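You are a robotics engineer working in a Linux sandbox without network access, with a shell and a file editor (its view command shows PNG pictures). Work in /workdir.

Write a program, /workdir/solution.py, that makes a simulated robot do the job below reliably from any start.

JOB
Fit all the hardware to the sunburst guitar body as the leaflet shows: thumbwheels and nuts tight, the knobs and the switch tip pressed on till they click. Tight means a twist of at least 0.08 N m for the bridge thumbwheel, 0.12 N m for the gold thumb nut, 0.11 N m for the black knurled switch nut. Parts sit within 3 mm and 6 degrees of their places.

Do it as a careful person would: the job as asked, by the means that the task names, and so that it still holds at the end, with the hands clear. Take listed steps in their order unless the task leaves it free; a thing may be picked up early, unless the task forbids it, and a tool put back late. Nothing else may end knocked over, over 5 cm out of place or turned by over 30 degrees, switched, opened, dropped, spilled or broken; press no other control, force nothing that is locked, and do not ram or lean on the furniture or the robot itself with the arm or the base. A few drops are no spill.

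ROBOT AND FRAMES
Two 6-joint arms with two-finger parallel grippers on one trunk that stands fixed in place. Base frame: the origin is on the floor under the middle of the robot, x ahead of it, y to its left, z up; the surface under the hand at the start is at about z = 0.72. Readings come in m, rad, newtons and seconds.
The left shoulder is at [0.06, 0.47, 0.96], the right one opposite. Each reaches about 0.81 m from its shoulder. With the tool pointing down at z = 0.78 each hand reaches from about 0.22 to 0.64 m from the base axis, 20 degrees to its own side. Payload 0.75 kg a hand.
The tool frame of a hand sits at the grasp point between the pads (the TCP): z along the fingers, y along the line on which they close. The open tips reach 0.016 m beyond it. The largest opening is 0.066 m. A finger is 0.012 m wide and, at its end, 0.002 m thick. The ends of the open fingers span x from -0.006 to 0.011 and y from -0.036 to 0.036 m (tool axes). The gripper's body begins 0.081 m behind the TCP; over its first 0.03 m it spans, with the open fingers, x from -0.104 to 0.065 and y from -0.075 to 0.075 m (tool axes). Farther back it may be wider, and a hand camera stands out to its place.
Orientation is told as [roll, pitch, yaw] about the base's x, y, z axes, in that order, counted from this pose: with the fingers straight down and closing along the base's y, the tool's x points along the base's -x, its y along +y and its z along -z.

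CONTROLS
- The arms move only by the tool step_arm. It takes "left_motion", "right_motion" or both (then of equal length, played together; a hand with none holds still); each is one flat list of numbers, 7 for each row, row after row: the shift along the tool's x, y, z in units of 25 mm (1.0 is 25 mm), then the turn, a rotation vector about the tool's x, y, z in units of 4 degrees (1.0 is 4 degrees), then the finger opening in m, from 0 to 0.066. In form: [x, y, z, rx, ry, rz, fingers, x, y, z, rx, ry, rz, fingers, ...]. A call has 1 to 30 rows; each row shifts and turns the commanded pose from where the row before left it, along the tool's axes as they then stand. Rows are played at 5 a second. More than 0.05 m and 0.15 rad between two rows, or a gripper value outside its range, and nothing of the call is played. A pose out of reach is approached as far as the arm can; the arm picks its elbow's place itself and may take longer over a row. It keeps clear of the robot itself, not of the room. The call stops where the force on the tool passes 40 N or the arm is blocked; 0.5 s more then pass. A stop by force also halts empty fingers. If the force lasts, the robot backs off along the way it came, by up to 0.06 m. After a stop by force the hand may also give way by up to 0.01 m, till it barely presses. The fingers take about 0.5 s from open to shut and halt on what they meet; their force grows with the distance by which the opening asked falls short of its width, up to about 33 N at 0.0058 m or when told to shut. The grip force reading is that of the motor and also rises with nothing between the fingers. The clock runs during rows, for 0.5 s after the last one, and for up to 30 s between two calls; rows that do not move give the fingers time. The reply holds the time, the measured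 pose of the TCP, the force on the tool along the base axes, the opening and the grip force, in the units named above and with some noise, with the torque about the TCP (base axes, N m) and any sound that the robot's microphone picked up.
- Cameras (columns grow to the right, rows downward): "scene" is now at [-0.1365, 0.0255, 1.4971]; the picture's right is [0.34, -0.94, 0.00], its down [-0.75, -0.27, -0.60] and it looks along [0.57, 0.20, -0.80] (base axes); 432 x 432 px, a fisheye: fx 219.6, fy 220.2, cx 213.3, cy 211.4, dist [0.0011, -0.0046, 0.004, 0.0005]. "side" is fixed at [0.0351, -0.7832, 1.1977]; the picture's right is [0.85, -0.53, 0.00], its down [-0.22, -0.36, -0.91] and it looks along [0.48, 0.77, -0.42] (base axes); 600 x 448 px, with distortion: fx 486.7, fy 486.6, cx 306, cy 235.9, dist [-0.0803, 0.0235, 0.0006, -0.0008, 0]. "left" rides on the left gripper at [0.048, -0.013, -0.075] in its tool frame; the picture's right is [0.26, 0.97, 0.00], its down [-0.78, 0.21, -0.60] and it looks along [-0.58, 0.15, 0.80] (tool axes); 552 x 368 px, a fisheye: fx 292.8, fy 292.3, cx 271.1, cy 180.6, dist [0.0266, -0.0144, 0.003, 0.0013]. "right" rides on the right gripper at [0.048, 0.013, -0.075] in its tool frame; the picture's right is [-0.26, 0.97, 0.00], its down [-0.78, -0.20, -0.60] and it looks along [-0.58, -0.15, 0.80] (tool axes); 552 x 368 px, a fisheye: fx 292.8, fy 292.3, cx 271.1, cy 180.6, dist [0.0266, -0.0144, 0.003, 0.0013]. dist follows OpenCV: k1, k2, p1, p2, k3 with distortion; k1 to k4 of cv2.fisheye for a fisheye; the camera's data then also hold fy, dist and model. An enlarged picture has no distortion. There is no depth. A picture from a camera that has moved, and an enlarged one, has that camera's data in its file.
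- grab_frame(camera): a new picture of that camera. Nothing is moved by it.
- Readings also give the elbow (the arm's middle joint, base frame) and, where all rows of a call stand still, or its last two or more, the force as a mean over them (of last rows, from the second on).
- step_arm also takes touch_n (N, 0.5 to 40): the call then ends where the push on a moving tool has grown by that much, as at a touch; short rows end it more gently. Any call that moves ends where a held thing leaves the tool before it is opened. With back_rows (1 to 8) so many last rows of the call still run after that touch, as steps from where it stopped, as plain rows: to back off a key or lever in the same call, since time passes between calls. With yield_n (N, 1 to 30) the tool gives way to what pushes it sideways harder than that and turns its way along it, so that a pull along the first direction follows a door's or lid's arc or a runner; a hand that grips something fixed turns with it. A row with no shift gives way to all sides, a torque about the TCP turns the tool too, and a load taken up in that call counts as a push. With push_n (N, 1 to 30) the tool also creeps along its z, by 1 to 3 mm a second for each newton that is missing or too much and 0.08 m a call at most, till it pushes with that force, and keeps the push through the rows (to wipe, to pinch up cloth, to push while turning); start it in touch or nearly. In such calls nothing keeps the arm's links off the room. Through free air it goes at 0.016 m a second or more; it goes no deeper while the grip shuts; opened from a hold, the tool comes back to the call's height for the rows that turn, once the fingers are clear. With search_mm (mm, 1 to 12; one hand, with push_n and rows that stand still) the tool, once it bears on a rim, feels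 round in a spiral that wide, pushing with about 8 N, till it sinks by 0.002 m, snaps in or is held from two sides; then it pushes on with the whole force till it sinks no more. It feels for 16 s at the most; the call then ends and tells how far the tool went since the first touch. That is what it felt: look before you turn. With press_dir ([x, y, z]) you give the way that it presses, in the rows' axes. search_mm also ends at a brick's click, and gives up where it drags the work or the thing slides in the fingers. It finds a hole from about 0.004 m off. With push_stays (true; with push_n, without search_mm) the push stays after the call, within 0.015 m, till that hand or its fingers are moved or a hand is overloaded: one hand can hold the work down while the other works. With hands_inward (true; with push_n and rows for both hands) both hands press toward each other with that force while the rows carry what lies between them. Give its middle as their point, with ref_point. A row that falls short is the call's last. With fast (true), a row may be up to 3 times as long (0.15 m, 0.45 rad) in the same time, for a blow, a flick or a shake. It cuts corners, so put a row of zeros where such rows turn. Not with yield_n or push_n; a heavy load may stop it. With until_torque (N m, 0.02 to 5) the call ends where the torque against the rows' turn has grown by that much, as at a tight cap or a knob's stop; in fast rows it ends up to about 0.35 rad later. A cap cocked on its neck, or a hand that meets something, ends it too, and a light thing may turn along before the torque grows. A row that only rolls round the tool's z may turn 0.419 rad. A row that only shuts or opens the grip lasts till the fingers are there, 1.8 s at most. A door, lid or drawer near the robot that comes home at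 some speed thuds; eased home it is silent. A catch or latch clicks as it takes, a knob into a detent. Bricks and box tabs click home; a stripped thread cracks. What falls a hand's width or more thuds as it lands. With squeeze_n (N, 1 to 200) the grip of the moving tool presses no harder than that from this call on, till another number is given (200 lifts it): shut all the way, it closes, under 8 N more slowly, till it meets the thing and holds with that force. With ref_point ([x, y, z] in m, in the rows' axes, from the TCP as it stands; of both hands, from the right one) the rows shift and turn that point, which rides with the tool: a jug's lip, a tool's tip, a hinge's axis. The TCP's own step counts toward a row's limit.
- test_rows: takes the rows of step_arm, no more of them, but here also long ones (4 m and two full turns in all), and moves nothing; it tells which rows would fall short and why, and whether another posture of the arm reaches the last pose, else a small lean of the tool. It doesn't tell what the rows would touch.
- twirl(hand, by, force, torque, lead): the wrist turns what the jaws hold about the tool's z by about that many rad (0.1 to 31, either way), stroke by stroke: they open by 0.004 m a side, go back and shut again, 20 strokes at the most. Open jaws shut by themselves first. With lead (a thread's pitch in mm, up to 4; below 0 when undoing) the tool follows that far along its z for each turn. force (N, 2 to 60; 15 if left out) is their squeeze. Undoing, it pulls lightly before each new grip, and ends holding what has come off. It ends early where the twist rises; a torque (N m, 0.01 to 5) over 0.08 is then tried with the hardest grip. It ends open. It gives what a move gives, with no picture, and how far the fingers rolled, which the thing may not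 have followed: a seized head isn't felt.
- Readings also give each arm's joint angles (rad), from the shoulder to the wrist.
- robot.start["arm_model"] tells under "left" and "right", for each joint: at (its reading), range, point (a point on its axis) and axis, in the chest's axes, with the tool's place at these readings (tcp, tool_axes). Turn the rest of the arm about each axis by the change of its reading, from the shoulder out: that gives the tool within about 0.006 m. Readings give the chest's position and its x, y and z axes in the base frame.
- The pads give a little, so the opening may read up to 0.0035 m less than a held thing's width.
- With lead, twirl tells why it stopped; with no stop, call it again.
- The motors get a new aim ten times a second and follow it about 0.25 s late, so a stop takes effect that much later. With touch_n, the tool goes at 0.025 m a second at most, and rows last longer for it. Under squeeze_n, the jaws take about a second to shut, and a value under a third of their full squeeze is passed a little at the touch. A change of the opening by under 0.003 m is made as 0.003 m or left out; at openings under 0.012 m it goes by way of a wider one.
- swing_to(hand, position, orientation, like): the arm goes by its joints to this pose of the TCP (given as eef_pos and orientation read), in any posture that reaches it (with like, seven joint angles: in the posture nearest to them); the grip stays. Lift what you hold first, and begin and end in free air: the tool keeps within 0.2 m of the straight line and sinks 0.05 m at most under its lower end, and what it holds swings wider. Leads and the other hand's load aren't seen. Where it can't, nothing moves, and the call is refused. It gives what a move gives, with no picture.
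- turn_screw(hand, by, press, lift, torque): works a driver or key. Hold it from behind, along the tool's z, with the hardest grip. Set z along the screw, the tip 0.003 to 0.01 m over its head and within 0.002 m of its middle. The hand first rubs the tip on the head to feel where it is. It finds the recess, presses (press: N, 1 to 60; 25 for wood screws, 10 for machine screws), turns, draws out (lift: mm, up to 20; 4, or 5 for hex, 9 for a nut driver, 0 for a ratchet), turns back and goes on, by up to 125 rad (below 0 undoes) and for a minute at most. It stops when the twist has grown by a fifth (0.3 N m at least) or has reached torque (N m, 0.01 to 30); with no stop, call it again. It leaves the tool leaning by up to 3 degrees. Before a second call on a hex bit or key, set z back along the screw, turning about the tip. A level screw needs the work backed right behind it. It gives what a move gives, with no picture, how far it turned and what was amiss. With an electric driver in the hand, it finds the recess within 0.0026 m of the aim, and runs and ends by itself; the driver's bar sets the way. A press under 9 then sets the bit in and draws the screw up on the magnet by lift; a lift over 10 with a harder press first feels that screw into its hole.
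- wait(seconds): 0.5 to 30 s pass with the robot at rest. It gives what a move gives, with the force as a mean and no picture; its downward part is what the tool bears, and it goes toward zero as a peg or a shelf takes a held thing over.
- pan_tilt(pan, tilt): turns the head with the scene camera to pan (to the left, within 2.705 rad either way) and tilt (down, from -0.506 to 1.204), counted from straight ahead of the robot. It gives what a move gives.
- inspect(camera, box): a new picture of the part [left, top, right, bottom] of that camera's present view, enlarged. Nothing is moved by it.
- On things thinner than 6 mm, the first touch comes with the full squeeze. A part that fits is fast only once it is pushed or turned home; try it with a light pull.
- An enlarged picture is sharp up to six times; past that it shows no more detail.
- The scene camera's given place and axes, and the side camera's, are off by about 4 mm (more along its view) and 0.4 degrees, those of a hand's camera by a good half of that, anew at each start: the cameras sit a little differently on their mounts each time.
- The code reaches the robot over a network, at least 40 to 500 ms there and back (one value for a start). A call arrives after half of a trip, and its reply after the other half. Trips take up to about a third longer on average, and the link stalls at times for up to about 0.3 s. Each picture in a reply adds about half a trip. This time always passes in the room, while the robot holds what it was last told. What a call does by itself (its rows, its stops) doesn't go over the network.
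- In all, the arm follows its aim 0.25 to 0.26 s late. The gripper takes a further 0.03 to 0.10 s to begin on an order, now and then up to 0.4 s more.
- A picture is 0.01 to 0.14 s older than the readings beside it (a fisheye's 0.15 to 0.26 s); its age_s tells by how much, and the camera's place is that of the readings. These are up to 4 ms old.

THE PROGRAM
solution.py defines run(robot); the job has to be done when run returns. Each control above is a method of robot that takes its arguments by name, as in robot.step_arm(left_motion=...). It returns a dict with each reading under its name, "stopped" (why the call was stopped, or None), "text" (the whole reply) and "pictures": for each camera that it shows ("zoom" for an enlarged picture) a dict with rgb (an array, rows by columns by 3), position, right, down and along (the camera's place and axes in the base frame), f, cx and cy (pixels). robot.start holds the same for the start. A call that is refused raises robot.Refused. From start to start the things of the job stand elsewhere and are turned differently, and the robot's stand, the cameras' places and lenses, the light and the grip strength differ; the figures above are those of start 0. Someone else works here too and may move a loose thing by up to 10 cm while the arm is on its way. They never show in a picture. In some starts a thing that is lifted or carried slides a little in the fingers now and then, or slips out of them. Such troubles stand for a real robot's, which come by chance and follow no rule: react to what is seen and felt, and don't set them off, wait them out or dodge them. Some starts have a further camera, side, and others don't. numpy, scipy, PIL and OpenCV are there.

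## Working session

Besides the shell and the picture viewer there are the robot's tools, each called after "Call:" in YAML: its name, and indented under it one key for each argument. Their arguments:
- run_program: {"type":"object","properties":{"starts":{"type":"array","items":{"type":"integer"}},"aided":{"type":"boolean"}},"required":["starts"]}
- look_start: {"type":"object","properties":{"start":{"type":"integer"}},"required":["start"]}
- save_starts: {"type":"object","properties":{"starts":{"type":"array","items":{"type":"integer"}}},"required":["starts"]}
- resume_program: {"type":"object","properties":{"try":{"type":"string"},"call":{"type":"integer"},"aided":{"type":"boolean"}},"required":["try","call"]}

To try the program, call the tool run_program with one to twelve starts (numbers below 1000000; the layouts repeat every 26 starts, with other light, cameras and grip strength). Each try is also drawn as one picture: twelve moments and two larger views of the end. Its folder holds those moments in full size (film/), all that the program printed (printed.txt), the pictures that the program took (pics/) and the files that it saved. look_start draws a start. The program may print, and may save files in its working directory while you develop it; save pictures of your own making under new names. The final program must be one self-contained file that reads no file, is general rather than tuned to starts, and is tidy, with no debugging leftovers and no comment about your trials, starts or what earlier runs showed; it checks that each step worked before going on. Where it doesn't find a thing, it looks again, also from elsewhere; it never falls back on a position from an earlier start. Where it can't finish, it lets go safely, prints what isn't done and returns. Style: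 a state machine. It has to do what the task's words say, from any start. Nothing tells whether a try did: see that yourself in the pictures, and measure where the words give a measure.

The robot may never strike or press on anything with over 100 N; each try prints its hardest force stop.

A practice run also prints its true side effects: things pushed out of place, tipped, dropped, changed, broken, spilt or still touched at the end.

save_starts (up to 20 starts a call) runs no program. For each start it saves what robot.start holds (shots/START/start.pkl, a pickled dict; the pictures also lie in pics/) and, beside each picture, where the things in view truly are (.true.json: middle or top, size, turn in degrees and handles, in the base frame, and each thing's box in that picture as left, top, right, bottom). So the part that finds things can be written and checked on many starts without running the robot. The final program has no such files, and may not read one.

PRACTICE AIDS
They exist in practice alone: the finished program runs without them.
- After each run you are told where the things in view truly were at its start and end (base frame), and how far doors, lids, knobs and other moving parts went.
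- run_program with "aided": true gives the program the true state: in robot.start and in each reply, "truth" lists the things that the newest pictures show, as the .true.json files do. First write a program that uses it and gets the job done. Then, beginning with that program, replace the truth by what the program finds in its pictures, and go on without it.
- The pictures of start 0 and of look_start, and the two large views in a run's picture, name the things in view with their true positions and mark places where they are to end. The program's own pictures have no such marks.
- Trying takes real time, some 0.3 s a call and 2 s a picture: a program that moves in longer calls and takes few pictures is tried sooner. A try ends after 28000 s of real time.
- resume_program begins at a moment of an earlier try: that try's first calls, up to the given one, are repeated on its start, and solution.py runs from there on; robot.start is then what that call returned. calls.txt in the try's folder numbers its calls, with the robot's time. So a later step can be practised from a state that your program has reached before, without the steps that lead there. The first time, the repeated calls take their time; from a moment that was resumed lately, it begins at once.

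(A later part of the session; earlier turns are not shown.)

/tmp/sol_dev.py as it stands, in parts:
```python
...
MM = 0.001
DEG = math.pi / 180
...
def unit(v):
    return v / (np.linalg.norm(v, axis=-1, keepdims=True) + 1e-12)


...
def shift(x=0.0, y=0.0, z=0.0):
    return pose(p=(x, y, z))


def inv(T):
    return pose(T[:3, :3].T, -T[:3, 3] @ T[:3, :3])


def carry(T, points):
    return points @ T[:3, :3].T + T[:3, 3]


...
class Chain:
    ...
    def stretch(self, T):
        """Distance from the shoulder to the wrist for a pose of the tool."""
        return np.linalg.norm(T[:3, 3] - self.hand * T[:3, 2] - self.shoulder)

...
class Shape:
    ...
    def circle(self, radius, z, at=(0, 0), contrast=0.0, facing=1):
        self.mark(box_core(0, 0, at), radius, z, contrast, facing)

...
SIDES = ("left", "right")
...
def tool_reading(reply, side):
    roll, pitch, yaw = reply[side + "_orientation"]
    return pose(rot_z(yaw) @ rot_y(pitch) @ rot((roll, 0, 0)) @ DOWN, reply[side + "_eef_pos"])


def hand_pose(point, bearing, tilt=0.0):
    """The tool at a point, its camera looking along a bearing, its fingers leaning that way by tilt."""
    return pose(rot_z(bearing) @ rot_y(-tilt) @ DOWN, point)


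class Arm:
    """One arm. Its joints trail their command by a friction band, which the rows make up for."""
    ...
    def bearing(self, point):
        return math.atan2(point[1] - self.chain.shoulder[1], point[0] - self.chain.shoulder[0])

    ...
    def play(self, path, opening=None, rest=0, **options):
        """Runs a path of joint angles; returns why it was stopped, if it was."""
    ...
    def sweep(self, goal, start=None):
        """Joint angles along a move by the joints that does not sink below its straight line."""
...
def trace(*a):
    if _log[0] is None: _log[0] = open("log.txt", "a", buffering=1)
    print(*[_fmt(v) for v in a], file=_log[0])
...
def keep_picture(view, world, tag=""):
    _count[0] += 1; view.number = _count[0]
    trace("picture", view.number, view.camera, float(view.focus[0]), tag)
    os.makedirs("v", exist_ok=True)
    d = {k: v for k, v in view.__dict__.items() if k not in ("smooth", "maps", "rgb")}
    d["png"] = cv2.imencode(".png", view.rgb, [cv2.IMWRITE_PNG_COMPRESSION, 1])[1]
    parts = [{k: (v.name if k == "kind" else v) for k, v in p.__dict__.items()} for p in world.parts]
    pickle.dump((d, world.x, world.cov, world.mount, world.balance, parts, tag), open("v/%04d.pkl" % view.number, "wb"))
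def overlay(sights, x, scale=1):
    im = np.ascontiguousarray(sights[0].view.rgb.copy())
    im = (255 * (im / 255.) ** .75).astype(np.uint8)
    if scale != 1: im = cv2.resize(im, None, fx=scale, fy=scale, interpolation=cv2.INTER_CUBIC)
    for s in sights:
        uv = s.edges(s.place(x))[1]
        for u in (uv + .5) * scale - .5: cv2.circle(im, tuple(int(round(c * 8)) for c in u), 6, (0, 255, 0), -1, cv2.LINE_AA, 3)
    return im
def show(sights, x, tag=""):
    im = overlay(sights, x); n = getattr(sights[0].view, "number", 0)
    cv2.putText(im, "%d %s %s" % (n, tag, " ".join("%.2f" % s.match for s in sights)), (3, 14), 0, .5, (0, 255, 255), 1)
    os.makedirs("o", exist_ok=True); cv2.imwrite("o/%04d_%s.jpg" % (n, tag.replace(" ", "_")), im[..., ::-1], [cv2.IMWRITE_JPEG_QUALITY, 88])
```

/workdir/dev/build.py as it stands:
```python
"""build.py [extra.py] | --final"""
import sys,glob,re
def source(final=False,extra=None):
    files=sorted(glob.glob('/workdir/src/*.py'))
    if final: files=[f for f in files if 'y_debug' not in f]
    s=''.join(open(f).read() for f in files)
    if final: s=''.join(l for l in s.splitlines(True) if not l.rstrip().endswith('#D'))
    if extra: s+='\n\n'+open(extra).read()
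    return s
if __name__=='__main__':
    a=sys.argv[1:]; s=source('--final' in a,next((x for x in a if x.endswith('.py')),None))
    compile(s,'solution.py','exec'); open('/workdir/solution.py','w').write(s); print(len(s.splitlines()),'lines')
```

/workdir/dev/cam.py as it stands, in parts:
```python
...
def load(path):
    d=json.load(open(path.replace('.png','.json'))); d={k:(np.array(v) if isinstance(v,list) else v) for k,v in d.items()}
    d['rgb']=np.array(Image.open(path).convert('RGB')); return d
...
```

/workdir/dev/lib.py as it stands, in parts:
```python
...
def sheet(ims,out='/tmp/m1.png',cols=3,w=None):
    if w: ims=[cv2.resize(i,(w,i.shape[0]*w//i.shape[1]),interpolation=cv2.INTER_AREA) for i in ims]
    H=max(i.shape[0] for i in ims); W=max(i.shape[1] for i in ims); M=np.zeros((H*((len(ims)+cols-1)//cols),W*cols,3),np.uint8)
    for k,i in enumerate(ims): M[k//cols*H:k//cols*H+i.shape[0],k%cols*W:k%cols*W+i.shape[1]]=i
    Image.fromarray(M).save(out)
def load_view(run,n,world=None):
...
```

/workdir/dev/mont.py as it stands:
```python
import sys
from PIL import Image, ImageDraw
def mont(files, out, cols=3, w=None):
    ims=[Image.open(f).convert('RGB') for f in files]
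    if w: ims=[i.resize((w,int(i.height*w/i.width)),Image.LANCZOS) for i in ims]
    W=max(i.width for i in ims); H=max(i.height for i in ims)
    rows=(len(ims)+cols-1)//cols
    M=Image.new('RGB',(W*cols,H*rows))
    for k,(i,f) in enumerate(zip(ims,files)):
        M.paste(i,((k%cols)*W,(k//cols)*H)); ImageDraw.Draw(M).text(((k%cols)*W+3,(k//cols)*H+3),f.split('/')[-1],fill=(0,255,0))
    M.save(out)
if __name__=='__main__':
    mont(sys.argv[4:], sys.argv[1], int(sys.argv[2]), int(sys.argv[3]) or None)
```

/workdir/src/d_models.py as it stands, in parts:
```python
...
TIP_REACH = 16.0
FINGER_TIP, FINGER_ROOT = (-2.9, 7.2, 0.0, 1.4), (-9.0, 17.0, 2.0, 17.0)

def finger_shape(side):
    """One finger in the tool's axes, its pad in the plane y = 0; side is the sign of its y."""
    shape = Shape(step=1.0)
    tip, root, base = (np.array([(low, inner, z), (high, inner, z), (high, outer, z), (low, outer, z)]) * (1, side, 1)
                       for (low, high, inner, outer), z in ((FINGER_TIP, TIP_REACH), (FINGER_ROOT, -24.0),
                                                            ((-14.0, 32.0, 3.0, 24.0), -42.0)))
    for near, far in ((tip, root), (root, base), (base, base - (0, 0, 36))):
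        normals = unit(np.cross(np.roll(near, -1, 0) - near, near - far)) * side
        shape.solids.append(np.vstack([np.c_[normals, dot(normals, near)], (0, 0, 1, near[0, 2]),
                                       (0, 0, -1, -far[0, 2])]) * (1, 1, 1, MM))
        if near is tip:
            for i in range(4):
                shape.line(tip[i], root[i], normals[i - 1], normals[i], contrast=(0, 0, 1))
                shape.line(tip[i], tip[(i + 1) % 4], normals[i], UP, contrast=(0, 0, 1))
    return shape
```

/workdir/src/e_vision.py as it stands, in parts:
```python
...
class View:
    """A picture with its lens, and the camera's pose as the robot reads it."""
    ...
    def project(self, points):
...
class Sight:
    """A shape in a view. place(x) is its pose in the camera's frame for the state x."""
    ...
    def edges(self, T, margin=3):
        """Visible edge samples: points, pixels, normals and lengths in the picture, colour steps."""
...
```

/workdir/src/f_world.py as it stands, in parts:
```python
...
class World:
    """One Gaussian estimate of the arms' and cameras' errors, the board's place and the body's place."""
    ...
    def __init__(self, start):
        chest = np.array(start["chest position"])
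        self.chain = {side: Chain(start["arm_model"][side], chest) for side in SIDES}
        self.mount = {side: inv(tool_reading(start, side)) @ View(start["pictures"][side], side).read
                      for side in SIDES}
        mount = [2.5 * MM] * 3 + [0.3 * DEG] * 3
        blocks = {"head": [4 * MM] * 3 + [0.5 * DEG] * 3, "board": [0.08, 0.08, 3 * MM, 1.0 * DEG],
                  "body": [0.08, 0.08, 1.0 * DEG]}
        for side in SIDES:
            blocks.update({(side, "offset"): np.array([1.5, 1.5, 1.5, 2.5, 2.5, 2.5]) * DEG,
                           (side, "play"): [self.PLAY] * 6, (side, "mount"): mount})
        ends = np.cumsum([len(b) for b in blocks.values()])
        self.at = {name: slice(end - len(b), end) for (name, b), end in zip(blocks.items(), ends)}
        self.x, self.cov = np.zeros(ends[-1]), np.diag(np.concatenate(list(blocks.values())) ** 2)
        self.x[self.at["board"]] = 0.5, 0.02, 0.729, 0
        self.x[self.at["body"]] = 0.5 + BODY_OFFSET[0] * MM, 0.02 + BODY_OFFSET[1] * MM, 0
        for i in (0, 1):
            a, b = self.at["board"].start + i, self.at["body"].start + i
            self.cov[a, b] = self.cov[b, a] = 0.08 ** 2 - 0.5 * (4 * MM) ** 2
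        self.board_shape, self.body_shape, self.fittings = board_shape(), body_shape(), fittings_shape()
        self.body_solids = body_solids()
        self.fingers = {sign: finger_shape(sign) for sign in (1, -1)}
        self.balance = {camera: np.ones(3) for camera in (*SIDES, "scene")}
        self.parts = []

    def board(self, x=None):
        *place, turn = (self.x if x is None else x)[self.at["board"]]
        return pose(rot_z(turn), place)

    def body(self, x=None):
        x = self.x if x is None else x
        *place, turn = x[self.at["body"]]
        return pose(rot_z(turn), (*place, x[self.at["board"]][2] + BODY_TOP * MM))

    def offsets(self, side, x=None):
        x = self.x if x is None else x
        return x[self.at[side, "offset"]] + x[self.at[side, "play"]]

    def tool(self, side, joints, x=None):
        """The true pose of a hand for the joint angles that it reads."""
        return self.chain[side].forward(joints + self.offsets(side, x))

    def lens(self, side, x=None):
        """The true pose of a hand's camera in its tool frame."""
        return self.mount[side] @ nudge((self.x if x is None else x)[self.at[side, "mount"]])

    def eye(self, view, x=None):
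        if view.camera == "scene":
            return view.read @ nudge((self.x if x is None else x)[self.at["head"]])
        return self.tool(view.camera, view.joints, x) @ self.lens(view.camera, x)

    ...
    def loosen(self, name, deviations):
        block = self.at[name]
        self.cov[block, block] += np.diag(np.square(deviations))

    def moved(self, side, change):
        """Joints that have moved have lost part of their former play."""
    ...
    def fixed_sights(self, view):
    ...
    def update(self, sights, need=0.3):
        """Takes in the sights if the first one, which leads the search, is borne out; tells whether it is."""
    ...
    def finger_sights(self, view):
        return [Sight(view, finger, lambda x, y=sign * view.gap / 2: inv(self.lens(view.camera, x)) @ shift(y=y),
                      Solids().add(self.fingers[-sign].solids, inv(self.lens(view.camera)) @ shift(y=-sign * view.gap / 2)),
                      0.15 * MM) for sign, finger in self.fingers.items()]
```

```bash
cd /workdir; python3 - <<'EOF'
p='src/d_models.py'; s=open(p).read()
s=s.replace("(-2.9, 7.2, 0.0, 1.4), (-9.0, 17.0, 2.0, 17.0)","(-1.8, 8.2, -0.07, 1.6), (-16.0, 16.0, 3.9, 19.7)").replace("(-14.0, 32.0, 3.0, 24.0), -42.0","(-23.0, 30.0, 5.7, 27.0), -42.0")
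open(p,'w').write(s)
EOF
cat > src/i_survey.py <<'EOF'


# ---------------------------------------------------------------- looking

def zoom_box(world, camera, eye, points, least=92, margin=1.15):
    """A square of a camera's picture that holds the points."""
    wide = world.wide[camera]
    uv = wide.project(carry(inv(eye), np.array(points)))
    low, high = uv.min(0), uv.max(0)
    side = int(np.clip(margin * (high - low).max(), least, wide.size.min()))
    corner = np.clip((low + high - side) / 2, 0, wide.size - side).astype(int)
    return [int(v) for v in (*corner, *(corner + side))]


def ball(centre, radius):
    return centre + radius * np.vstack([np.eye(3), -np.eye(3)])


class Head:
    def __init__(self, robot, world):
        self.robot, self.world = robot, world
        self.read = world.wide["scene"].read

    def turn_to(self, point):
        away = point - self.read[:3, 3]
        pan, tilt = math.atan2(away[1], away[0]), math.atan2(-away[2], math.hypot(*away[:2]))
        self.robot.pan_tilt(pan=float(pan), tilt=float(min(tilt, 1.2)))
        self.world.loosen("head", [0.3 * MM] * 3 + [0.15 * DEG] * 3)
        return self.picture()

    def picture(self, points=None):
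        if points is None:
            reply = self.robot.grab_frame(camera="scene")
        else:
            reply = self.robot.inspect(camera="scene", box=zoom_box(self.world, "scene", self.read, points, 72, 1.0))
        view = self.world.view(next(iter(reply["pictures"].values())), "scene")
        self.read = view.read
        keep_picture(view, self.world)  #D
        return view


def viewpoint(arm, point, distance, turn=0.0, tilt=0.0):
    """A pose in reach whose camera sees a point ahead of the fingers."""
    T = hand_pose(point, arm.bearing(point) + turn, tilt)
    T[:3, 3] -= T[:3, :3] @ (arm.world.mount[arm.side][:3, 3] + distance * unit(np.array([-0.3, 0, 1])))
    while arm.chain.stretch(T) > 0.57:
        T[:2, 3] += 0.01 * unit(arm.chain.shoulder[:2] - T[:2, 3])
    return T


def park_pose(arm):
    return hand_pose((0.33, math.copysign(0.62, arm.chain.shoulder[1]), 1.03), 0.0)


def calibrate(arm):
    """Learns an arm's joint offsets and its camera's mount from the fingers and the body."""
    world, own = arm.world, math.copysign(1, arm.chain.shoulder[1])
    seen, views = 0, []
    for place, distance, turn, tilt in (((0, 0.07), 0.34, 0, 0), ((-0.02, 0.05), 0.27, 70, -10),
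                                        ((0, 0.0), 0.24, -20, 28), ((-0.03, 0.1), 0.27, -80, -10),
                                        ((-0.05, 0.07), 0.25, 140, -20)):
        point = carry(world.body(), np.array([place[0], own * place[1], 0]))
        arm.play(arm.sweep(viewpoint(arm, point, distance, own * turn * DEG, tilt * DEG)), rest=1)
        view = arm.picture()
        sights = world.fixed_sights(view)
        seen += world.update(sights)
        show(sights, world.x, "cal")  #D
        if not views:
            views.append(arm.picture([156, 50, 396, 290]))
            sights = world.finger_sights(views[0])
            world.update(sights)
            show(sights, world.x, "fingers")  #D
    trace(arm.side, "offsets", world.offsets(arm.side) / DEG, "mount", world.lens(arm.side)[:3, 3] / MM, world.x[world.at[arm.side, "mount"]] * 1e3, "board", world.x[world.at["board"]] * 1e3, "body", world.x[world.at["body"]] * 1e3)  #D
    return seen >= 3
EOF
python3 - <<'EOF'
p='/workdir/src/f_world.py'; s=open(p).read()
s=s.replace('''        self.mount = {side: inv(tool_reading(start, side)) @ View(start["pictures"][side], side).read
                      for side in SIDES}
''','''        self.wide = {camera: View(start["pictures"][camera], camera) for camera in (*SIDES, "scene")}
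        self.mount = {side: inv(tool_reading(start, side)) @ self.wide[side].read for side in SIDES}
''')
open(p,'w').write(s)
EOF
cat > /tmp/x.py <<'EOF'
def run(robot):
    world=World(robot.start); arms={s:Arm(robot,world,s) for s in SIDES}; head=Head(robot,world)
    for a in arms.values(): a.play(a.sweep(park_pose(a)))
    view=head.turn_to(world.body()[:3,3]); S=world.fixed_sights(view); print(world.update(S)); show(S,world.x,'wide')
    for y in (0,-0.35,0.35):
        c=carry(world.board(),np.array([0,y,0])); head.turn_to(c)
        view=head.picture(c+np.array([(i*.2,j*(.25 if y==0 else .15),0) for i in (-1,1) for j in (-1,1)])); S=world.fixed_sights(view); print(world.update(S)); show(S,world.x,'head')
    for a in arms.values():
        print(calibrate(a)); 
        if a.side=='left':
            for at,turn,tilt in (((-37,102),0,0),((0,125),-50,0),((0,125),40,20),((-100,110),0,0),((-100,110),70,10),((-100,160),-60,15),((0,25),0,0),((0,25),-40,25)):
                p=carry(world.body(),np.array([*at,10])*MM); a.play(a.sweep(viewpoint(a,p,.17,turn*DEG,tilt*DEG)),rest=1)
                v=a.picture(); S=world.fixed_sights(v); world.update(S); show(S,world.x,'w'); v=a.picture(zoom_box(world,a.side,world.eye(v),ball(p,.05))); show(world.fixed_sights(v),world.x,'z')
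        else:
            for at,turn,tilt in (((86,-90),0,10),((86,-90),30,25),((86,-90),-30,25),((0,-50),0,10)):
                p=carry(world.body(),np.array([*at,10])*MM); a.play(a.sweep(viewpoint(a,p,.16,turn*DEG,tilt*DEG)),rest=1)
                v=a.picture(); S=world.fixed_sights(v); world.update(S); show(S,world.x,'w'); v=a.picture(zoom_box(world,a.side,world.eye(v),ball(p,.025 if at[0] else .05))); show(world.fixed_sights(v),world.x,'z')
        a.play(a.sweep(a.tool()@shift(z=-.06)))
        a.play(a.sweep(park_pose(a)))
    pickle.dump((world.x,world.cov,world.mount),open('state.pkl','wb'))
EOF
python3 dev/build.py /tmp/x.py
cat > /tmp/t.py <<'EOF'
exec(open('/workdir/dev/lib.py').read())
ims=[]
for s in (0,1,2,10):
    d=pickle.load(open(f'runs/008_start{s}/data.pkl','rb')); w=World(d['start'])
    v=w.view(d['start']['pictures']['scene'],'scene'); S=w.fixed_sights(v); t=time.time(); print(w.update(S),w.x[w.at['body']]*1e3,time.time()-t); ims.append(overlay(S,w.x))
    for h in SIDES:
        q=None
        for l in [l for l in d['log'] if l['hand']==h][:5]:
            v=w.view(l['pic'],h,.066); w.moved(h,np.ones(6)); t=time.time(); S=w.fixed_sights(v); ok=w.update(S)
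        print(s,h,w.offsets(h)/DEG,time.time()-t)
    ims.append(overlay(S,w.x))
sheet(ims[:6])
EOF
python3 /tmp/t.py
```

```text
1059 lines
update scene doubt 23.3 ((0.656 337) (0.471 627))
True [475.4  32.8   4.5] 0.1253948211669922
update left doubt 38.2 ((0.724 644) (0.555 708))
update left doubt 8.25 ((0.496 1227) (0.436 415))
update left doubt 3 ((0.717 1196) (0.585 226))
update left doubt 3.03 ((0.744 336) (0.512 602))
update left doubt 3.3 ((0.602 244) (0.549 608))
0 left [ 0.4 -0.3  0.4 -0.7 -0.7  2.8] 0.017675399780273438
update right doubt 28.9 ((0.867 112) (0.592 730))
update right doubt 0 ((0 0) (0.436 443))
update right doubt 4.62 ((0.686 1003) (0.758 578))
update right doubt 4.39 ((0.6 253) (0.785 872))
update right doubt 2.46 ((0.753 160) (0.367 528))
0 right [ 0.1  0.1 -0.5  0.5 -0.3  1.8] 0.017160654067993164
update scene doubt 23.3 ((0.716 337) (0.48 629))
True [478.9  75.8  -3. ] 0.11324310302734375
update left doubt 37.9 ((0.776 557) (0.59 586))
update left doubt 8.09 ((0.605 1204) (0.57 415))
update left doubt 3 ((0.819 1071) (0.634 199))
update left doubt 2.88 ((0.808 381) (0.581 536))
update left doubt 3.44 ((0.604 169) (0.469 628))
1 left [ 0.3  0.  -0.   0.   0.4 -0.4] 0.020700931549072266
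update right doubt 32.1 ((0.727 166) (0.527 822))
update right doubt 3.28 ((0.804 249) (0.618 687))
update right doubt 0 ((0 0) (0.528 454))
update right doubt 3.74 ((0.743 994) (0.783 552))
update right doubt 3.45 ((0.759 534) (0.79 688))
1 right [ 1.7  0.1 -0.2 -3.1 -2.3 -1.6] 0.025303125381469727
update scene doubt 23.2 ((0.684 346) (0.486 635))
True [427.6 -74.    0.6] 0.1040806770324707
update left doubt 44.5 ((0.719 1363) (0.422 441))
update left doubt 3.42 ((0.517 1231) (0.303 368))
update left doubt 3.21 ((0.912 141) (0.625 589))
update left doubt 3.05 ((0.678 1033) (0.743 116))
update left doubt 1.98 ((0.691 186) (0.624 974))
2 left [ 0.5  0.3 -0.3 -1.7  0.4  3.9] 0.02590036392211914
update right doubt 33.9 ((0.826 360) (0.49 511))
update right doubt 3.26 ((0.832 408) (0.516 486))
update right doubt 3.54 ((0.757 941) (0.741 1019))
update right doubt 0 ((0 0) (0.522 547))
update right doubt 3.7 ((0.868 44.6) (0.336 504))
2 right [-0.8  0.  -0.1  1.2  2.1 -0.4] 0.01853346824645996
update scene doubt 23.2 ((0.705 353) (0.528 661))
True [429.5  71.9  -0.7] 0.10953950881958008
update left doubt 37.2 ((0.786 1369) (0.599 246))
update left doubt 3.43 ((0.8 1434) (0.585 296))
update left doubt 3.17 ((0.621 1150) (0.499 600))
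update left doubt 3.09 ((0.647 1468) (0.395 407))
update left doubt 2.44 ((0.838 133) (0.603 623))
10 left [ 0.9  0.   0.2 -1.9  0.8  1.9] 0.019356966018676758
update right doubt 33.5 ((0.715 331) (0.593 1074))
update right doubt 6.62 ((0.677 1430) (0.762 713))
update right doubt 2.49 ((0.763 238) (0.62 682))
update right doubt 0 ((0 0) (0.592 552))
update right doubt 1.57 ((0.516 813) (0.57 640))
10 right [ 0.7  0.1  0.1 -2.3  1.1 -1.1] 0.03975796699523926
```

Call:
run_program:
  starts: [10,1]

```text
start 10: the program ran to its end; ended at 141 s after 77 calls; force stops 0; side effects: none; picture: runs/012_start10/film.png
truly, at the start (base frame, m): cream twin-coil pickup middle [0.516, 0.392, 0.742], turned -92.0 degrees; pickup ring middle [0.54, 0.468, 0.733], turned -90.0 degrees; black twin-coil pickup middle [0.398, 0.362, 0.742], turned -81.0 degrees; pickup ring middle [0.403, 0.47, 0.733], turned 166.0 degrees; narrow copper coil middle [0.323, 0.407, 0.742], turned 174.0 degrees; white coil cover middle [0.267, 0.379, 0.736], turned 42.0 degrees; six-saddle bridge middle [0.483, -0.262, 0.736], turned -113.0 degrees; gold tailpiece middle [0.52, -0.315, 0.735], turned -90.0 degrees; cream switch washer middle [0.335, -0.205, 0.738], turned -90.0 degrees; barrel jack middle [0.337, -0.366, 0.743], turned -168.0 degrees; bridge thumbwheel middle [0.409, -0.251, 0.732], turned 101.0 degrees; gold thumb nut middle [0.238, -0.265, 0.726], turned -126.0 degrees; bridge thumbwheel middle [0.447, -0.208, 0.732], turned -12.0 degrees; gold thumb nut middle [0.299, -0.333, 0.735], turned -28.0 degrees; amber speed knob middle [0.285, -0.205, 0.736], turned -90.0 degrees; amber speed knob middle [0.229, -0.199, 0.732], turned -88.0 degrees
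truly, at the end (base frame, m): cream twin-coil pickup middle [0.516, 0.392, 0.742], turned -92.0 degrees; pickup ring middle [0.54, 0.468, 0.733], turned -90.0 degrees; black twin-coil pickup middle [0.398, 0.362, 0.742], turned -81.0 degrees; pickup ring middle [0.403, 0.47, 0.733], turned 166.0 degrees; narrow copper coil middle [0.323, 0.407, 0.742], turned 174.0 degrees; white coil cover middle [0.267, 0.379, 0.736], turned 42.0 degrees; six-saddle bridge middle [0.483, -0.262, 0.736], turned -113.0 degrees; gold tailpiece middle [0.52, -0.315, 0.735], turned -90.0 degrees; cream switch washer middle [0.335, -0.205, 0.738], turned -90.0 degrees; barrel jack middle [0.337, -0.366, 0.743], turned -168.0 degrees; bridge thumbwheel middle [0.409, -0.251, 0.732], turned 101.0 degrees; gold thumb nut middle [0.238, -0.265, 0.726], turned -126.0 degrees; bridge thumbwheel middle [0.447, -0.208, 0.732], turned -12.0 degrees; gold thumb nut middle [0.299, -0.333, 0.735], turned -28.0 degrees; amber speed knob middle [0.285, -0.205, 0.736], turned -90.0 degrees; amber speed knob middle [0.229, -0.199, 0.732], turned -88.0 degrees
True
True
True
True
True
True

start 1: the program ran to its end; ended at 140 s after 77 calls; force stops 0; side effects: none; picture: runs/012_start1/film.png
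truly, at the start (base frame, m): cream twin-coil pickup middle [0.334, 0.363, 0.742], turned 132.0 degrees; pickup ring middle [0.59, 0.468, 0.733], turned -90.0 degrees; black twin-coil pickup middle [0.475, 0.385, 0.742], turned -90.0 degrees; pickup ring middle [0.384, 0.478, 0.733], turned 179.0 degrees; narrow copper coil middle [0.413, 0.379, 0.742], turned -171.0 degrees; white coil cover middle [0.308, 0.476, 0.736], turned -150.0 degrees; six-saddle bridge middle [0.618, -0.245, 0.736], turned 26.0 degrees; gold tailpiece middle [0.57, -0.315, 0.735], turned -90.0 degrees; cream switch washer middle [0.385, -0.205, 0.738], turned -90.0 degrees; barrel jack middle [0.385, -0.349, 0.743], turned -90.0 degrees; bridge thumbwheel middle [0.546, -0.205, 0.732], turned 104.0 degrees; gold thumb nut middle [0.41, -0.303, 0.735], turned -7.0 degrees; bridge thumbwheel middle [0.422, -0.219, 0.732], turned 31.0 degrees; gold thumb nut middle [0.59, -0.369, 0.735], turned 125.0 degrees; amber speed knob middle [0.476, -0.285, 0.736], turned -155.0 degrees; amber speed knob middle [0.291, -0.269, 0.733], turned 90.0 degrees
truly, at the end (base frame, m): cream twin-coil pickup middle [0.334, 0.363, 0.742], turned 132.0 degrees; pickup ring middle [0.59, 0.468, 0.733], turned -90.0 degrees; black twin-coil pickup middle [0.475, 0.385, 0.742], turned -90.0 degrees; pickup ring middle [0.384, 0.478, 0.733], turned 179.0 degrees; narrow copper coil middle [0.413, 0.379, 0.742], turned -171.0 degrees; white coil cover middle [0.308, 0.476, 0.736], turned -150.0 degrees; six-saddle bridge middle [0.618, -0.245, 0.736], turned 26.0 degrees; gold tailpiece middle [0.57, -0.315, 0.735], turned -90.0 degrees; cream switch washer middle [0.385, -0.205, 0.738], turned -90.0 degrees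; barrel jack middle [0.385, -0.349, 0.743], turned -90.0 degrees; bridge thumbwheel middle [0.546, -0.205, 0.732], turned 104.0 degrees; gold thumb nut middle [0.41, -0.303, 0.735], turned -7.0 degrees; bridge thumbwheel middle [0.422, -0.219, 0.732], turned 31.0 degrees; gold thumb nut middle [0.59, -0.369, 0.735], turned 125.0 degrees; amber speed knob middle [0.476, -0.285, 0.736], turned -155.0 degrees; amber speed knob middle [0.291, -0.269, 0.733], turned 90.0 degrees
True
True
True
True
True
True
```

```bash
cd /workdir; grep -v picture runs/012_start10/log.txt | cut -c1-230 | head -48; grep offsets runs/012_start*/log.txt; python3 dev/mont.py /tmp/m1.png 4 420 runs/012_start10/o/*_z.jpg
```

```text
left t 4.1 17 miss [ -1.4  -1.4  -1.4 -18.   -5.   -0. ] dq [ 10.   -2.7   7.6 -18.2  -0.3  12.3] F [5.7 2.3 1.8] gap 0.066 None  left joints allow a turn about the tool's z of: [2.443, -3.491]
right t 9.4 23 miss [-1.2  1.  -3.5 22.  -5.   4.1] dq [-13.1   0.7  11.2  21.7  -5.2 -19.9] F [ 5.1 -1.5  0.7] gap 0.066 None  right joints allow a turn about the tool's z of: [3.491, -2.443]
update scene doubt 23.4 ((0.739 351) (0.51 655))
update scene doubt 2.87 ((0.814 1181) (0.765 1239))
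update scene doubt 4.87 ((0.591 202) (0.715 1181))
update scene doubt 4.36 ((0.847 239) (0.68 1061))
left t 22.6 19 miss [-2.1  1.1 -8.2 15.7 10.1 -2.8] dq [-3.8  5.5 19.3  5.5 -7.  -1.1] F [-5.2  3.9 -2.7] gap 0.066 None  left joints allow a turn about the tool's z of: [2.967, -2.967]
update left doubt 30.5 ((0.684 811) (0.584 860))
update left doubt 20.5 ((0.656 394) (0.76 271))
left t 26.9 14 miss [ 0.5 -0.4 -2.   4.5  1.4 -0.7] dq [-0.9  6.6 -4.3  2.5  1.6 -0.7] F [-6.   5.8 -2.6] gap 0.066 None  left joints allow a turn about the tool's z of: [4.189, -1.745]
update left doubt 2.21 ((0.659 1190) (0.521 434))
left t 31.9 20 miss [-1.6 -0.7 -0.9 -0.7 -0.9 -4.7] dq [-3.  -0.6  4.7 -4.1 -4.2  6. ] F [ 4.8 -3.9 -1.8] gap 0.066 None  left joints allow a turn about the tool's z of: [2.094, -3.84]
update left doubt 2.96 ((0.775 1255) (0.496 357))
left t 36 15 miss [ 0.3  0.6 -2.3  2.   3.6  2.8] dq [ 1.9  3.8  1.8 -1.2 -1.6 -1. ] F [-4.6  5.8 -1.1] gap 0.066 None  left joints allow a turn about the tool's z of: [1.745, -4.189]
update left doubt 1.62 ((0.632 1333) (0.611 783))
left t 43.1 30 miss [-0.7  0.   0.5  4.7 -1.6 -5. ] dq [-2.9 -1.  -1.3  5.5  3.9 -0.8] F [ 6.3 -4.1  0.1] gap 0.066 None  left joints allow a turn about the tool's z of: [4.538, -1.396]
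left t 45.4 8 miss [ 0.3 -0.3  0.5 -2.4 -2.2  3.1] dq [-0.3 -1.6  1.  -0.4 -3.4 -2.5] F [ 6.1 -4.5 -0.4] gap 0.066 None  left joints allow a turn about the tool's z of: [5.236, -0.873]
update left doubt 1.66 ((0.652 785) (0.575 550))
left offsets [ 0.9  0.2 -0.2 -1.8  1.2  2.5] mount [ 47.7 -12.9 -75.2] [ 0.3  0.3 -0.2 -3.5  3.7 -2.5] board [423.3  68.2 728.5  -1.4] body [423.3  74.8  -2. ]
left t 51.2 24 miss [ 0.7 -0.3 -0.6 -0.2 -1.8  6.4] dq [ 0.1  2.3 -1.5  1.3 -2.1 -7. ] F [-4.   3.1 -0.6] gap 0.066 None  left joints allow a turn about the tool's z of: [2.967, -2.967]
update left doubt 1.95 ((0.802 877) (0.629 321))
left t 54.6 10 miss [-0.2  0.4 -0.8 -1.9  0.8 -2.3] dq [ 1.4 -0.6  3.8 -2.3 -3.9  4.6] F [-4.9  3.6  0.7] gap 0.066 None  left joints allow a turn about the tool's z of: [2.094, -3.84]
update left doubt 1.77 ((0.668 1409) (0.382 492))
left t 59.6 18 miss [ 1.1  0.7  0.2 -1.8  0.6 -3. ] dq [ 4.8 -0.7 -0.1 -4.4 -3.  10.2] F [ 4.8 -4.7 -1.9] gap 0.066 None  left joints allow a turn about the tool's z of: [4.189, -1.92]
update left doubt 2.05 ((0.863 866) (0.449 241))
left t 63.4 12 miss [ 0.4 -0.7  0.5  0.8 -3.  -2.4] dq [-1.8  0.4 -2.6  3.2  0.8 -1.2] F [-3.3  3.6  0.1] gap 0.066 None  left joints allow a turn about the tool's z of: [2.967, -2.967]
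update left doubt 1.74 ((0.801 1357) (0.633 327))
left t 67.5 14 miss [ 0.7 -1.4  1.8 -6.2 -2.4  2.5] dq [ 0.  -2.4 -3.6 -1.8 -0.2 -1.5] F [ 3.9 -6.6 -1.2] gap 0.066 None  left joints allow a turn about the tool's z of: [4.538, -1.396]
update left doubt 1.84 ((0.726 715) (0.605 584))
left t 73.5 23 miss [-0.8 -1.2  2.1 -2.9 -0.7 -4.6] dq [-2.8 -4.9 -1.2 -1.9  4.8  1.9] F [ 3.6 -3.3 -1.3] gap 0.066 None  left joints allow a turn about the tool's z of: [1.571, -4.363]
update left doubt 1.59 ((0.655 1015) (0.457 451))
left t 77.5 13 miss [ 1.2  1.1 -1.1 -0.7 -0.6  3. ] dq [ 3.1  1.   1.9  0.  -3.9 -0. ] F [-7.   5.7  0. ] gap 0.066 None  left joints allow a turn about the tool's z of: [2.967, -2.967]
update left doubt 2.01 ((0.708 1282) (0.612 322))
left t 81.3 12 miss [-1.4 -0.2 -2.   8.7 -0.7 -6.6] dq [-4.4  2.7  0.3 10.1  0.4 -3.6] F [ 7.3 -4.7 -1.4] gap 0.066 None  left joints allow a turn about the tool's z of: [1.745, -4.189]
update left doubt 1.99 ((0.729 1509) (0.196 209))
left t 83.5 4 miss [-0.2 -0.3  0.7 -7.9  3.   4.3] dq [  2.1  -1.9   2.7 -10.3  -1.7   3.1] F [ 5.9 -4.1 -2.8] gap 0.066 None  left joints allow a turn about the tool's z of: [1.92, -4.189]
left t 88 19 miss [ -1.   -0.1  -0.7 -13.8 -12.2   6.3] dq [ 12.8  -5.5   7.9 -18.3  -6.7   8.6] F [4.7 2.8 0.9] gap 0.066 None  left joints allow a turn about the tool's z of: [2.443, -3.491]
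right t 93.5 24 miss [ -1.4  -2.   -8.7 -11.1   8.5  -0.2] dq [ -0.3  -2.   32.4  -0.3 -16.4  -0.2] F [-4.8 -5.6 -3.5] gap 0.066 None  right joints allow a turn about the tool's z of: [2.967, -2.967]
update right doubt 30.7 ((0.773 999) (0.633 802))
update right doubt 21.2 ((0.593 300) (0.833 380))
right t 97.9 14 miss [ 2.4  0.7  0.7 -0.8 -5.8 -1.4] dq [ -0.7   7.1 -15.8  -4.9   5.4   1.8] F [-6.  -6.3 -0.7] gap 0.066 None  right joints allow a turn about the tool's z of: [1.745, -4.189]
update right doubt 2.2 ((0.626 1127) (0.655 720))
right t 103 19 miss [-0.4 -0.1 -3.8 -6.   9.   3.5] dq [-1.1  9.1 -5.3  3.2  8.1 -3.5] F [ 5.1  6.8 -1.1] gap 0.066 None  right joints allow a turn about the tool's z of: [3.665, -2.269]
update right doubt 2.58 ((0.788 1207) (0.456 335))
right t 107 15 miss [ 0.7  0.2  1.5  4.7 -8.1 -3.8] dq [ 0.6 -4.9  3.8 -4.1 -6.7  5.3] F [-4.1 -7.  -2.1] gap 0.066 None  right joints allow a turn about the tool's z of: [4.363, -1.745]
update right doubt 1.65 ((0.716 1140) (0.681 827))
right t 114 30 miss [ 0.2  0.5 -2.  -3.7 -4.4  2.1] dq [ 2.3  3.7 -0.3 -5.8 -3.5  0.6] F [ 6.3  7.4 -0.3] gap 0.066 None  right joints allow a turn about the tool's z of: [1.396, -4.712]
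right t 116 8 miss [ 0.4 -0.6  1.1  0.7  2.  -4.8] dq [-1.5 -2.  -0.1  0.8  1.8  4. ] F [ 5.1  6.5 -0.6] gap 0.066 None  right joints allow a turn about the tool's z of: [0.698, -5.236]
runs/012_start1/log.txt:left offsets [-0.2  0.3 -0.2 -0.   0.6  0.1] mount [ 47.5 -14.6 -73. ] [ -1.3  -1.7   1.6  -5.1   8.3 -10.4] board [473.   67.5 730.1  -3. ] body [473.1  73.7  -3.3]
runs/012_start1/log.txt:right offsets [ 1.9  0.4 -0.7 -3.2 -2.1 -0.9] mount [ 52.4  11.  -77.8] [-2.8 -1.1 -4.8 -0.8  4.8 -5.6] board [475.7  74.3 731.3   8.8] body [475.8  80.5   8.7]
runs/012_start10/log.txt:left offsets [ 0.9  0.2 -0.2 -1.8  1.2  2.5] mount [ 47.7 -12.9 -75.2] [ 0.3  0.3 -0.2 -3.5  3.7 -2.5] board [423.3  68.2 728.5  -1.4] body [423.3  74.8  -2. ]
runs/012_start10/log.txt:right offsets [ 0.7  0.5 -0.6 -2.4  1.6 -1.1] mount [ 47.2  10.7 -75.6] [-1.4  1.7  0.3 -5.1 -1.9  1.5] board [422.7  67.2 728.3  -2.3] body [422.7  73.6  -2.8]
```

View /tmp/m1.png

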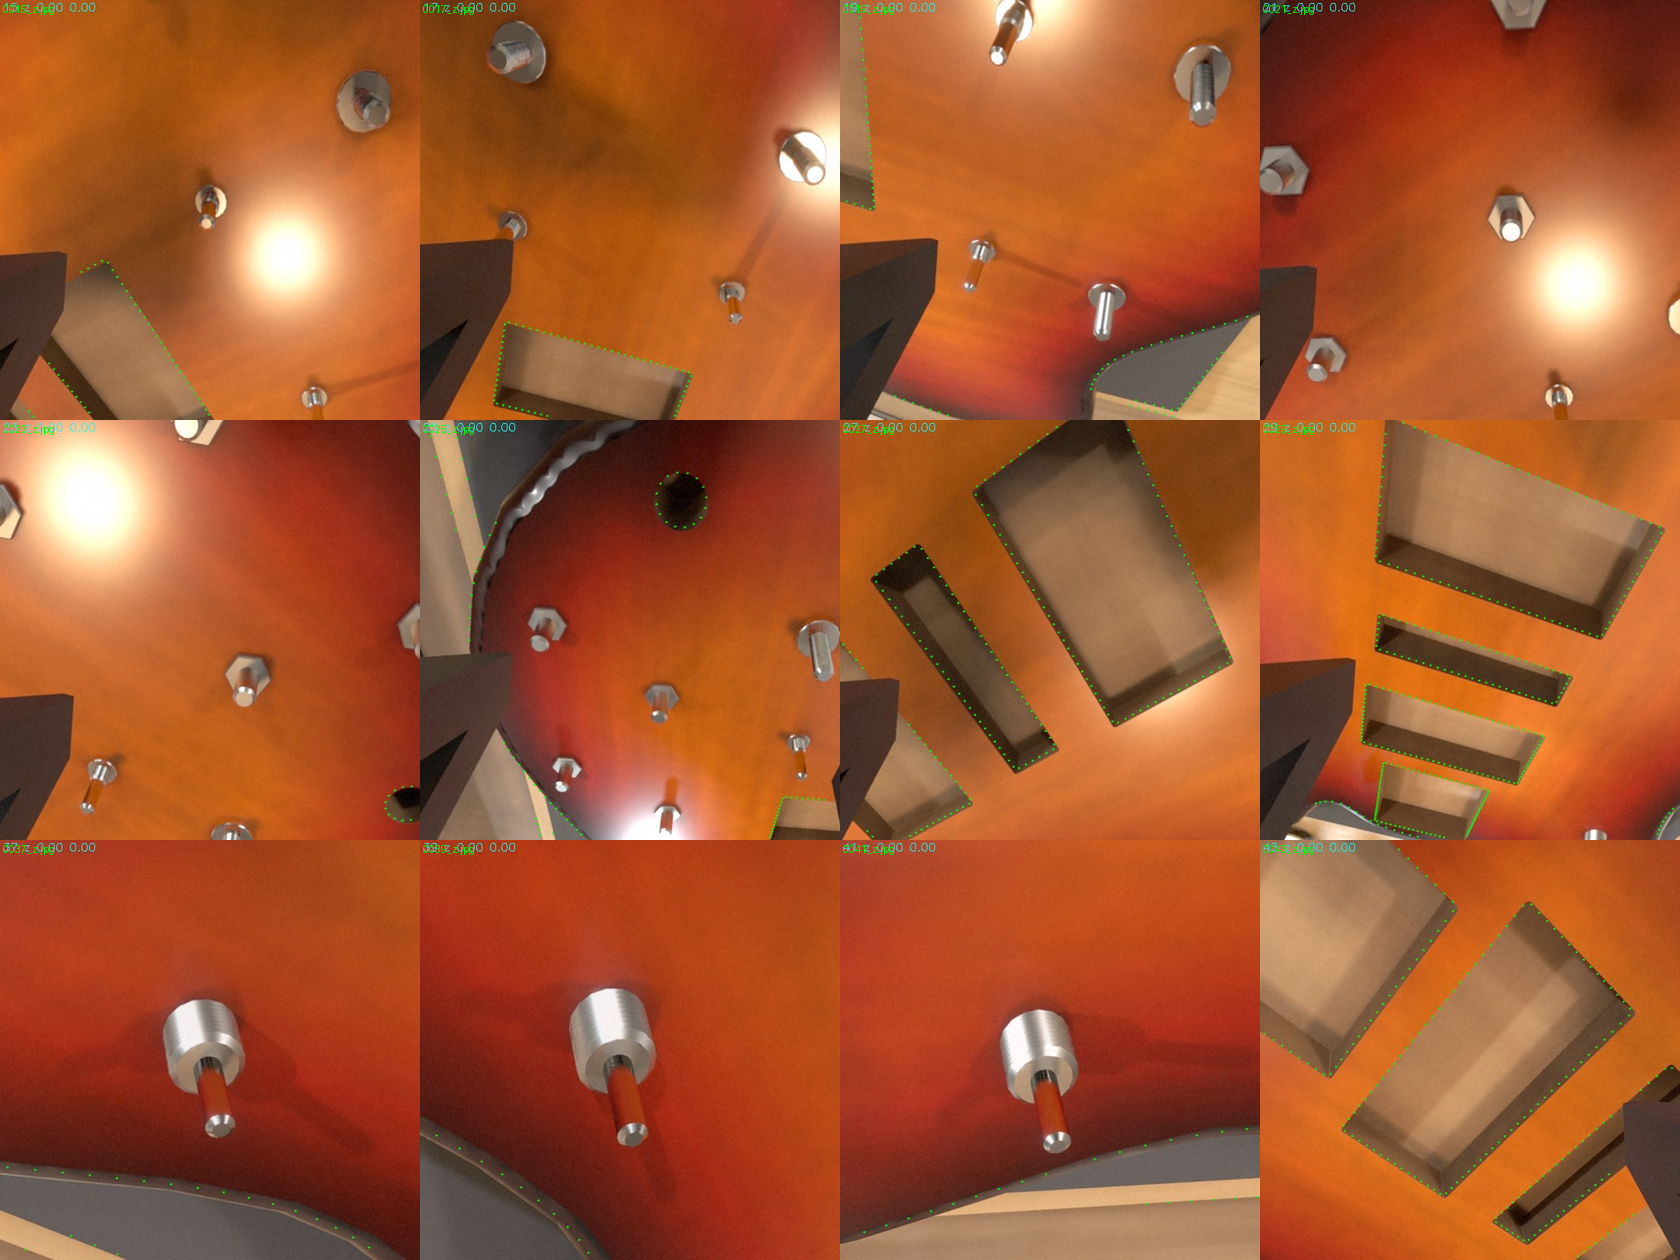

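```bash
cd /workdir; grep -E "update|offsets" runs/012_start1/log.txt | tail -12; cat > /tmp/t.py <<'EOF'
exec(open('/workdir/dev/lib.py').read())
ims=[]
for run,n,at in (('012_start10',19,(-37,102)),('012_start10',19,(-41,148)),('012_start10',19,(37,102)),('012_start10',19,(41,148)),('012_start10',25,(-37,102)),('012_start10',25,(-41,148)),('012_start10',23,(-91,118)),('012_start10',25,(-130,144)),('012_start1',19,(-37,102)),('012_start1',19,(-41,148)),('012_start1',25,(-91,118)),('012_start1',39,(86,-90))):
    v,w=load_view(run,n); T=inv(w.eye(v))@w.body(); c=carry(T,np.array([*at,11])*MM); u=v.project(c); r=.018/c[2]*v.focus[0]; k=200/r
    M=np.array([[k,0,200-k*u[0]],[0,k,200-k*u[1]]]); im=cv2.warpAffine(v.rgb,M,(400,400),flags=cv2.INTER_CUBIC)
    s=Sight(v,w.fittings,lambda x:T)
    for p in s.edges(T)[1]@M[:,:2].T+M[:,2]: cv2.circle(im,tuple(int(c) for c in p),1,(0,255,0),-1)
    ims.append(im)
sheet(ims,cols=4)
EOF
python3 /tmp/t.py
```

```text
update left doubt 2.11 ((0.652 1455) (0.159 218))
update right doubt 30.7 ((0.742 953) (0.597 687))
update right doubt 21.2 ((0.412 329) (0.145 379))
update right doubt 2.23 ((0.629 934) (0.59 747))
update right doubt 2.53 ((0.806 1205) (0.434 253))
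update right doubt 1.66 ((0.68 871) (0.663 916))
update right doubt 1.78 ((0.551 989) (0.563 1099))
right offsets [ 1.9  0.4 -0.7 -3.2 -2.1 -0.9] mount [ 52.4  11.  -77.8] [-2.8 -1.1 -4.8 -0.8  4.8 -5.6] board [475.7  74.3 731.3   8.8] body [475.8  80.5   8.7]
update right doubt 2.2 ((0.828 814) (0.466 231))
update right doubt 2.43 ((0.766 938) (0.459 261))
update right doubt 2.78 ((0.813 541) (0.561 181))
update right doubt 2.12 ((0.679 1296) (0.689 293))
```

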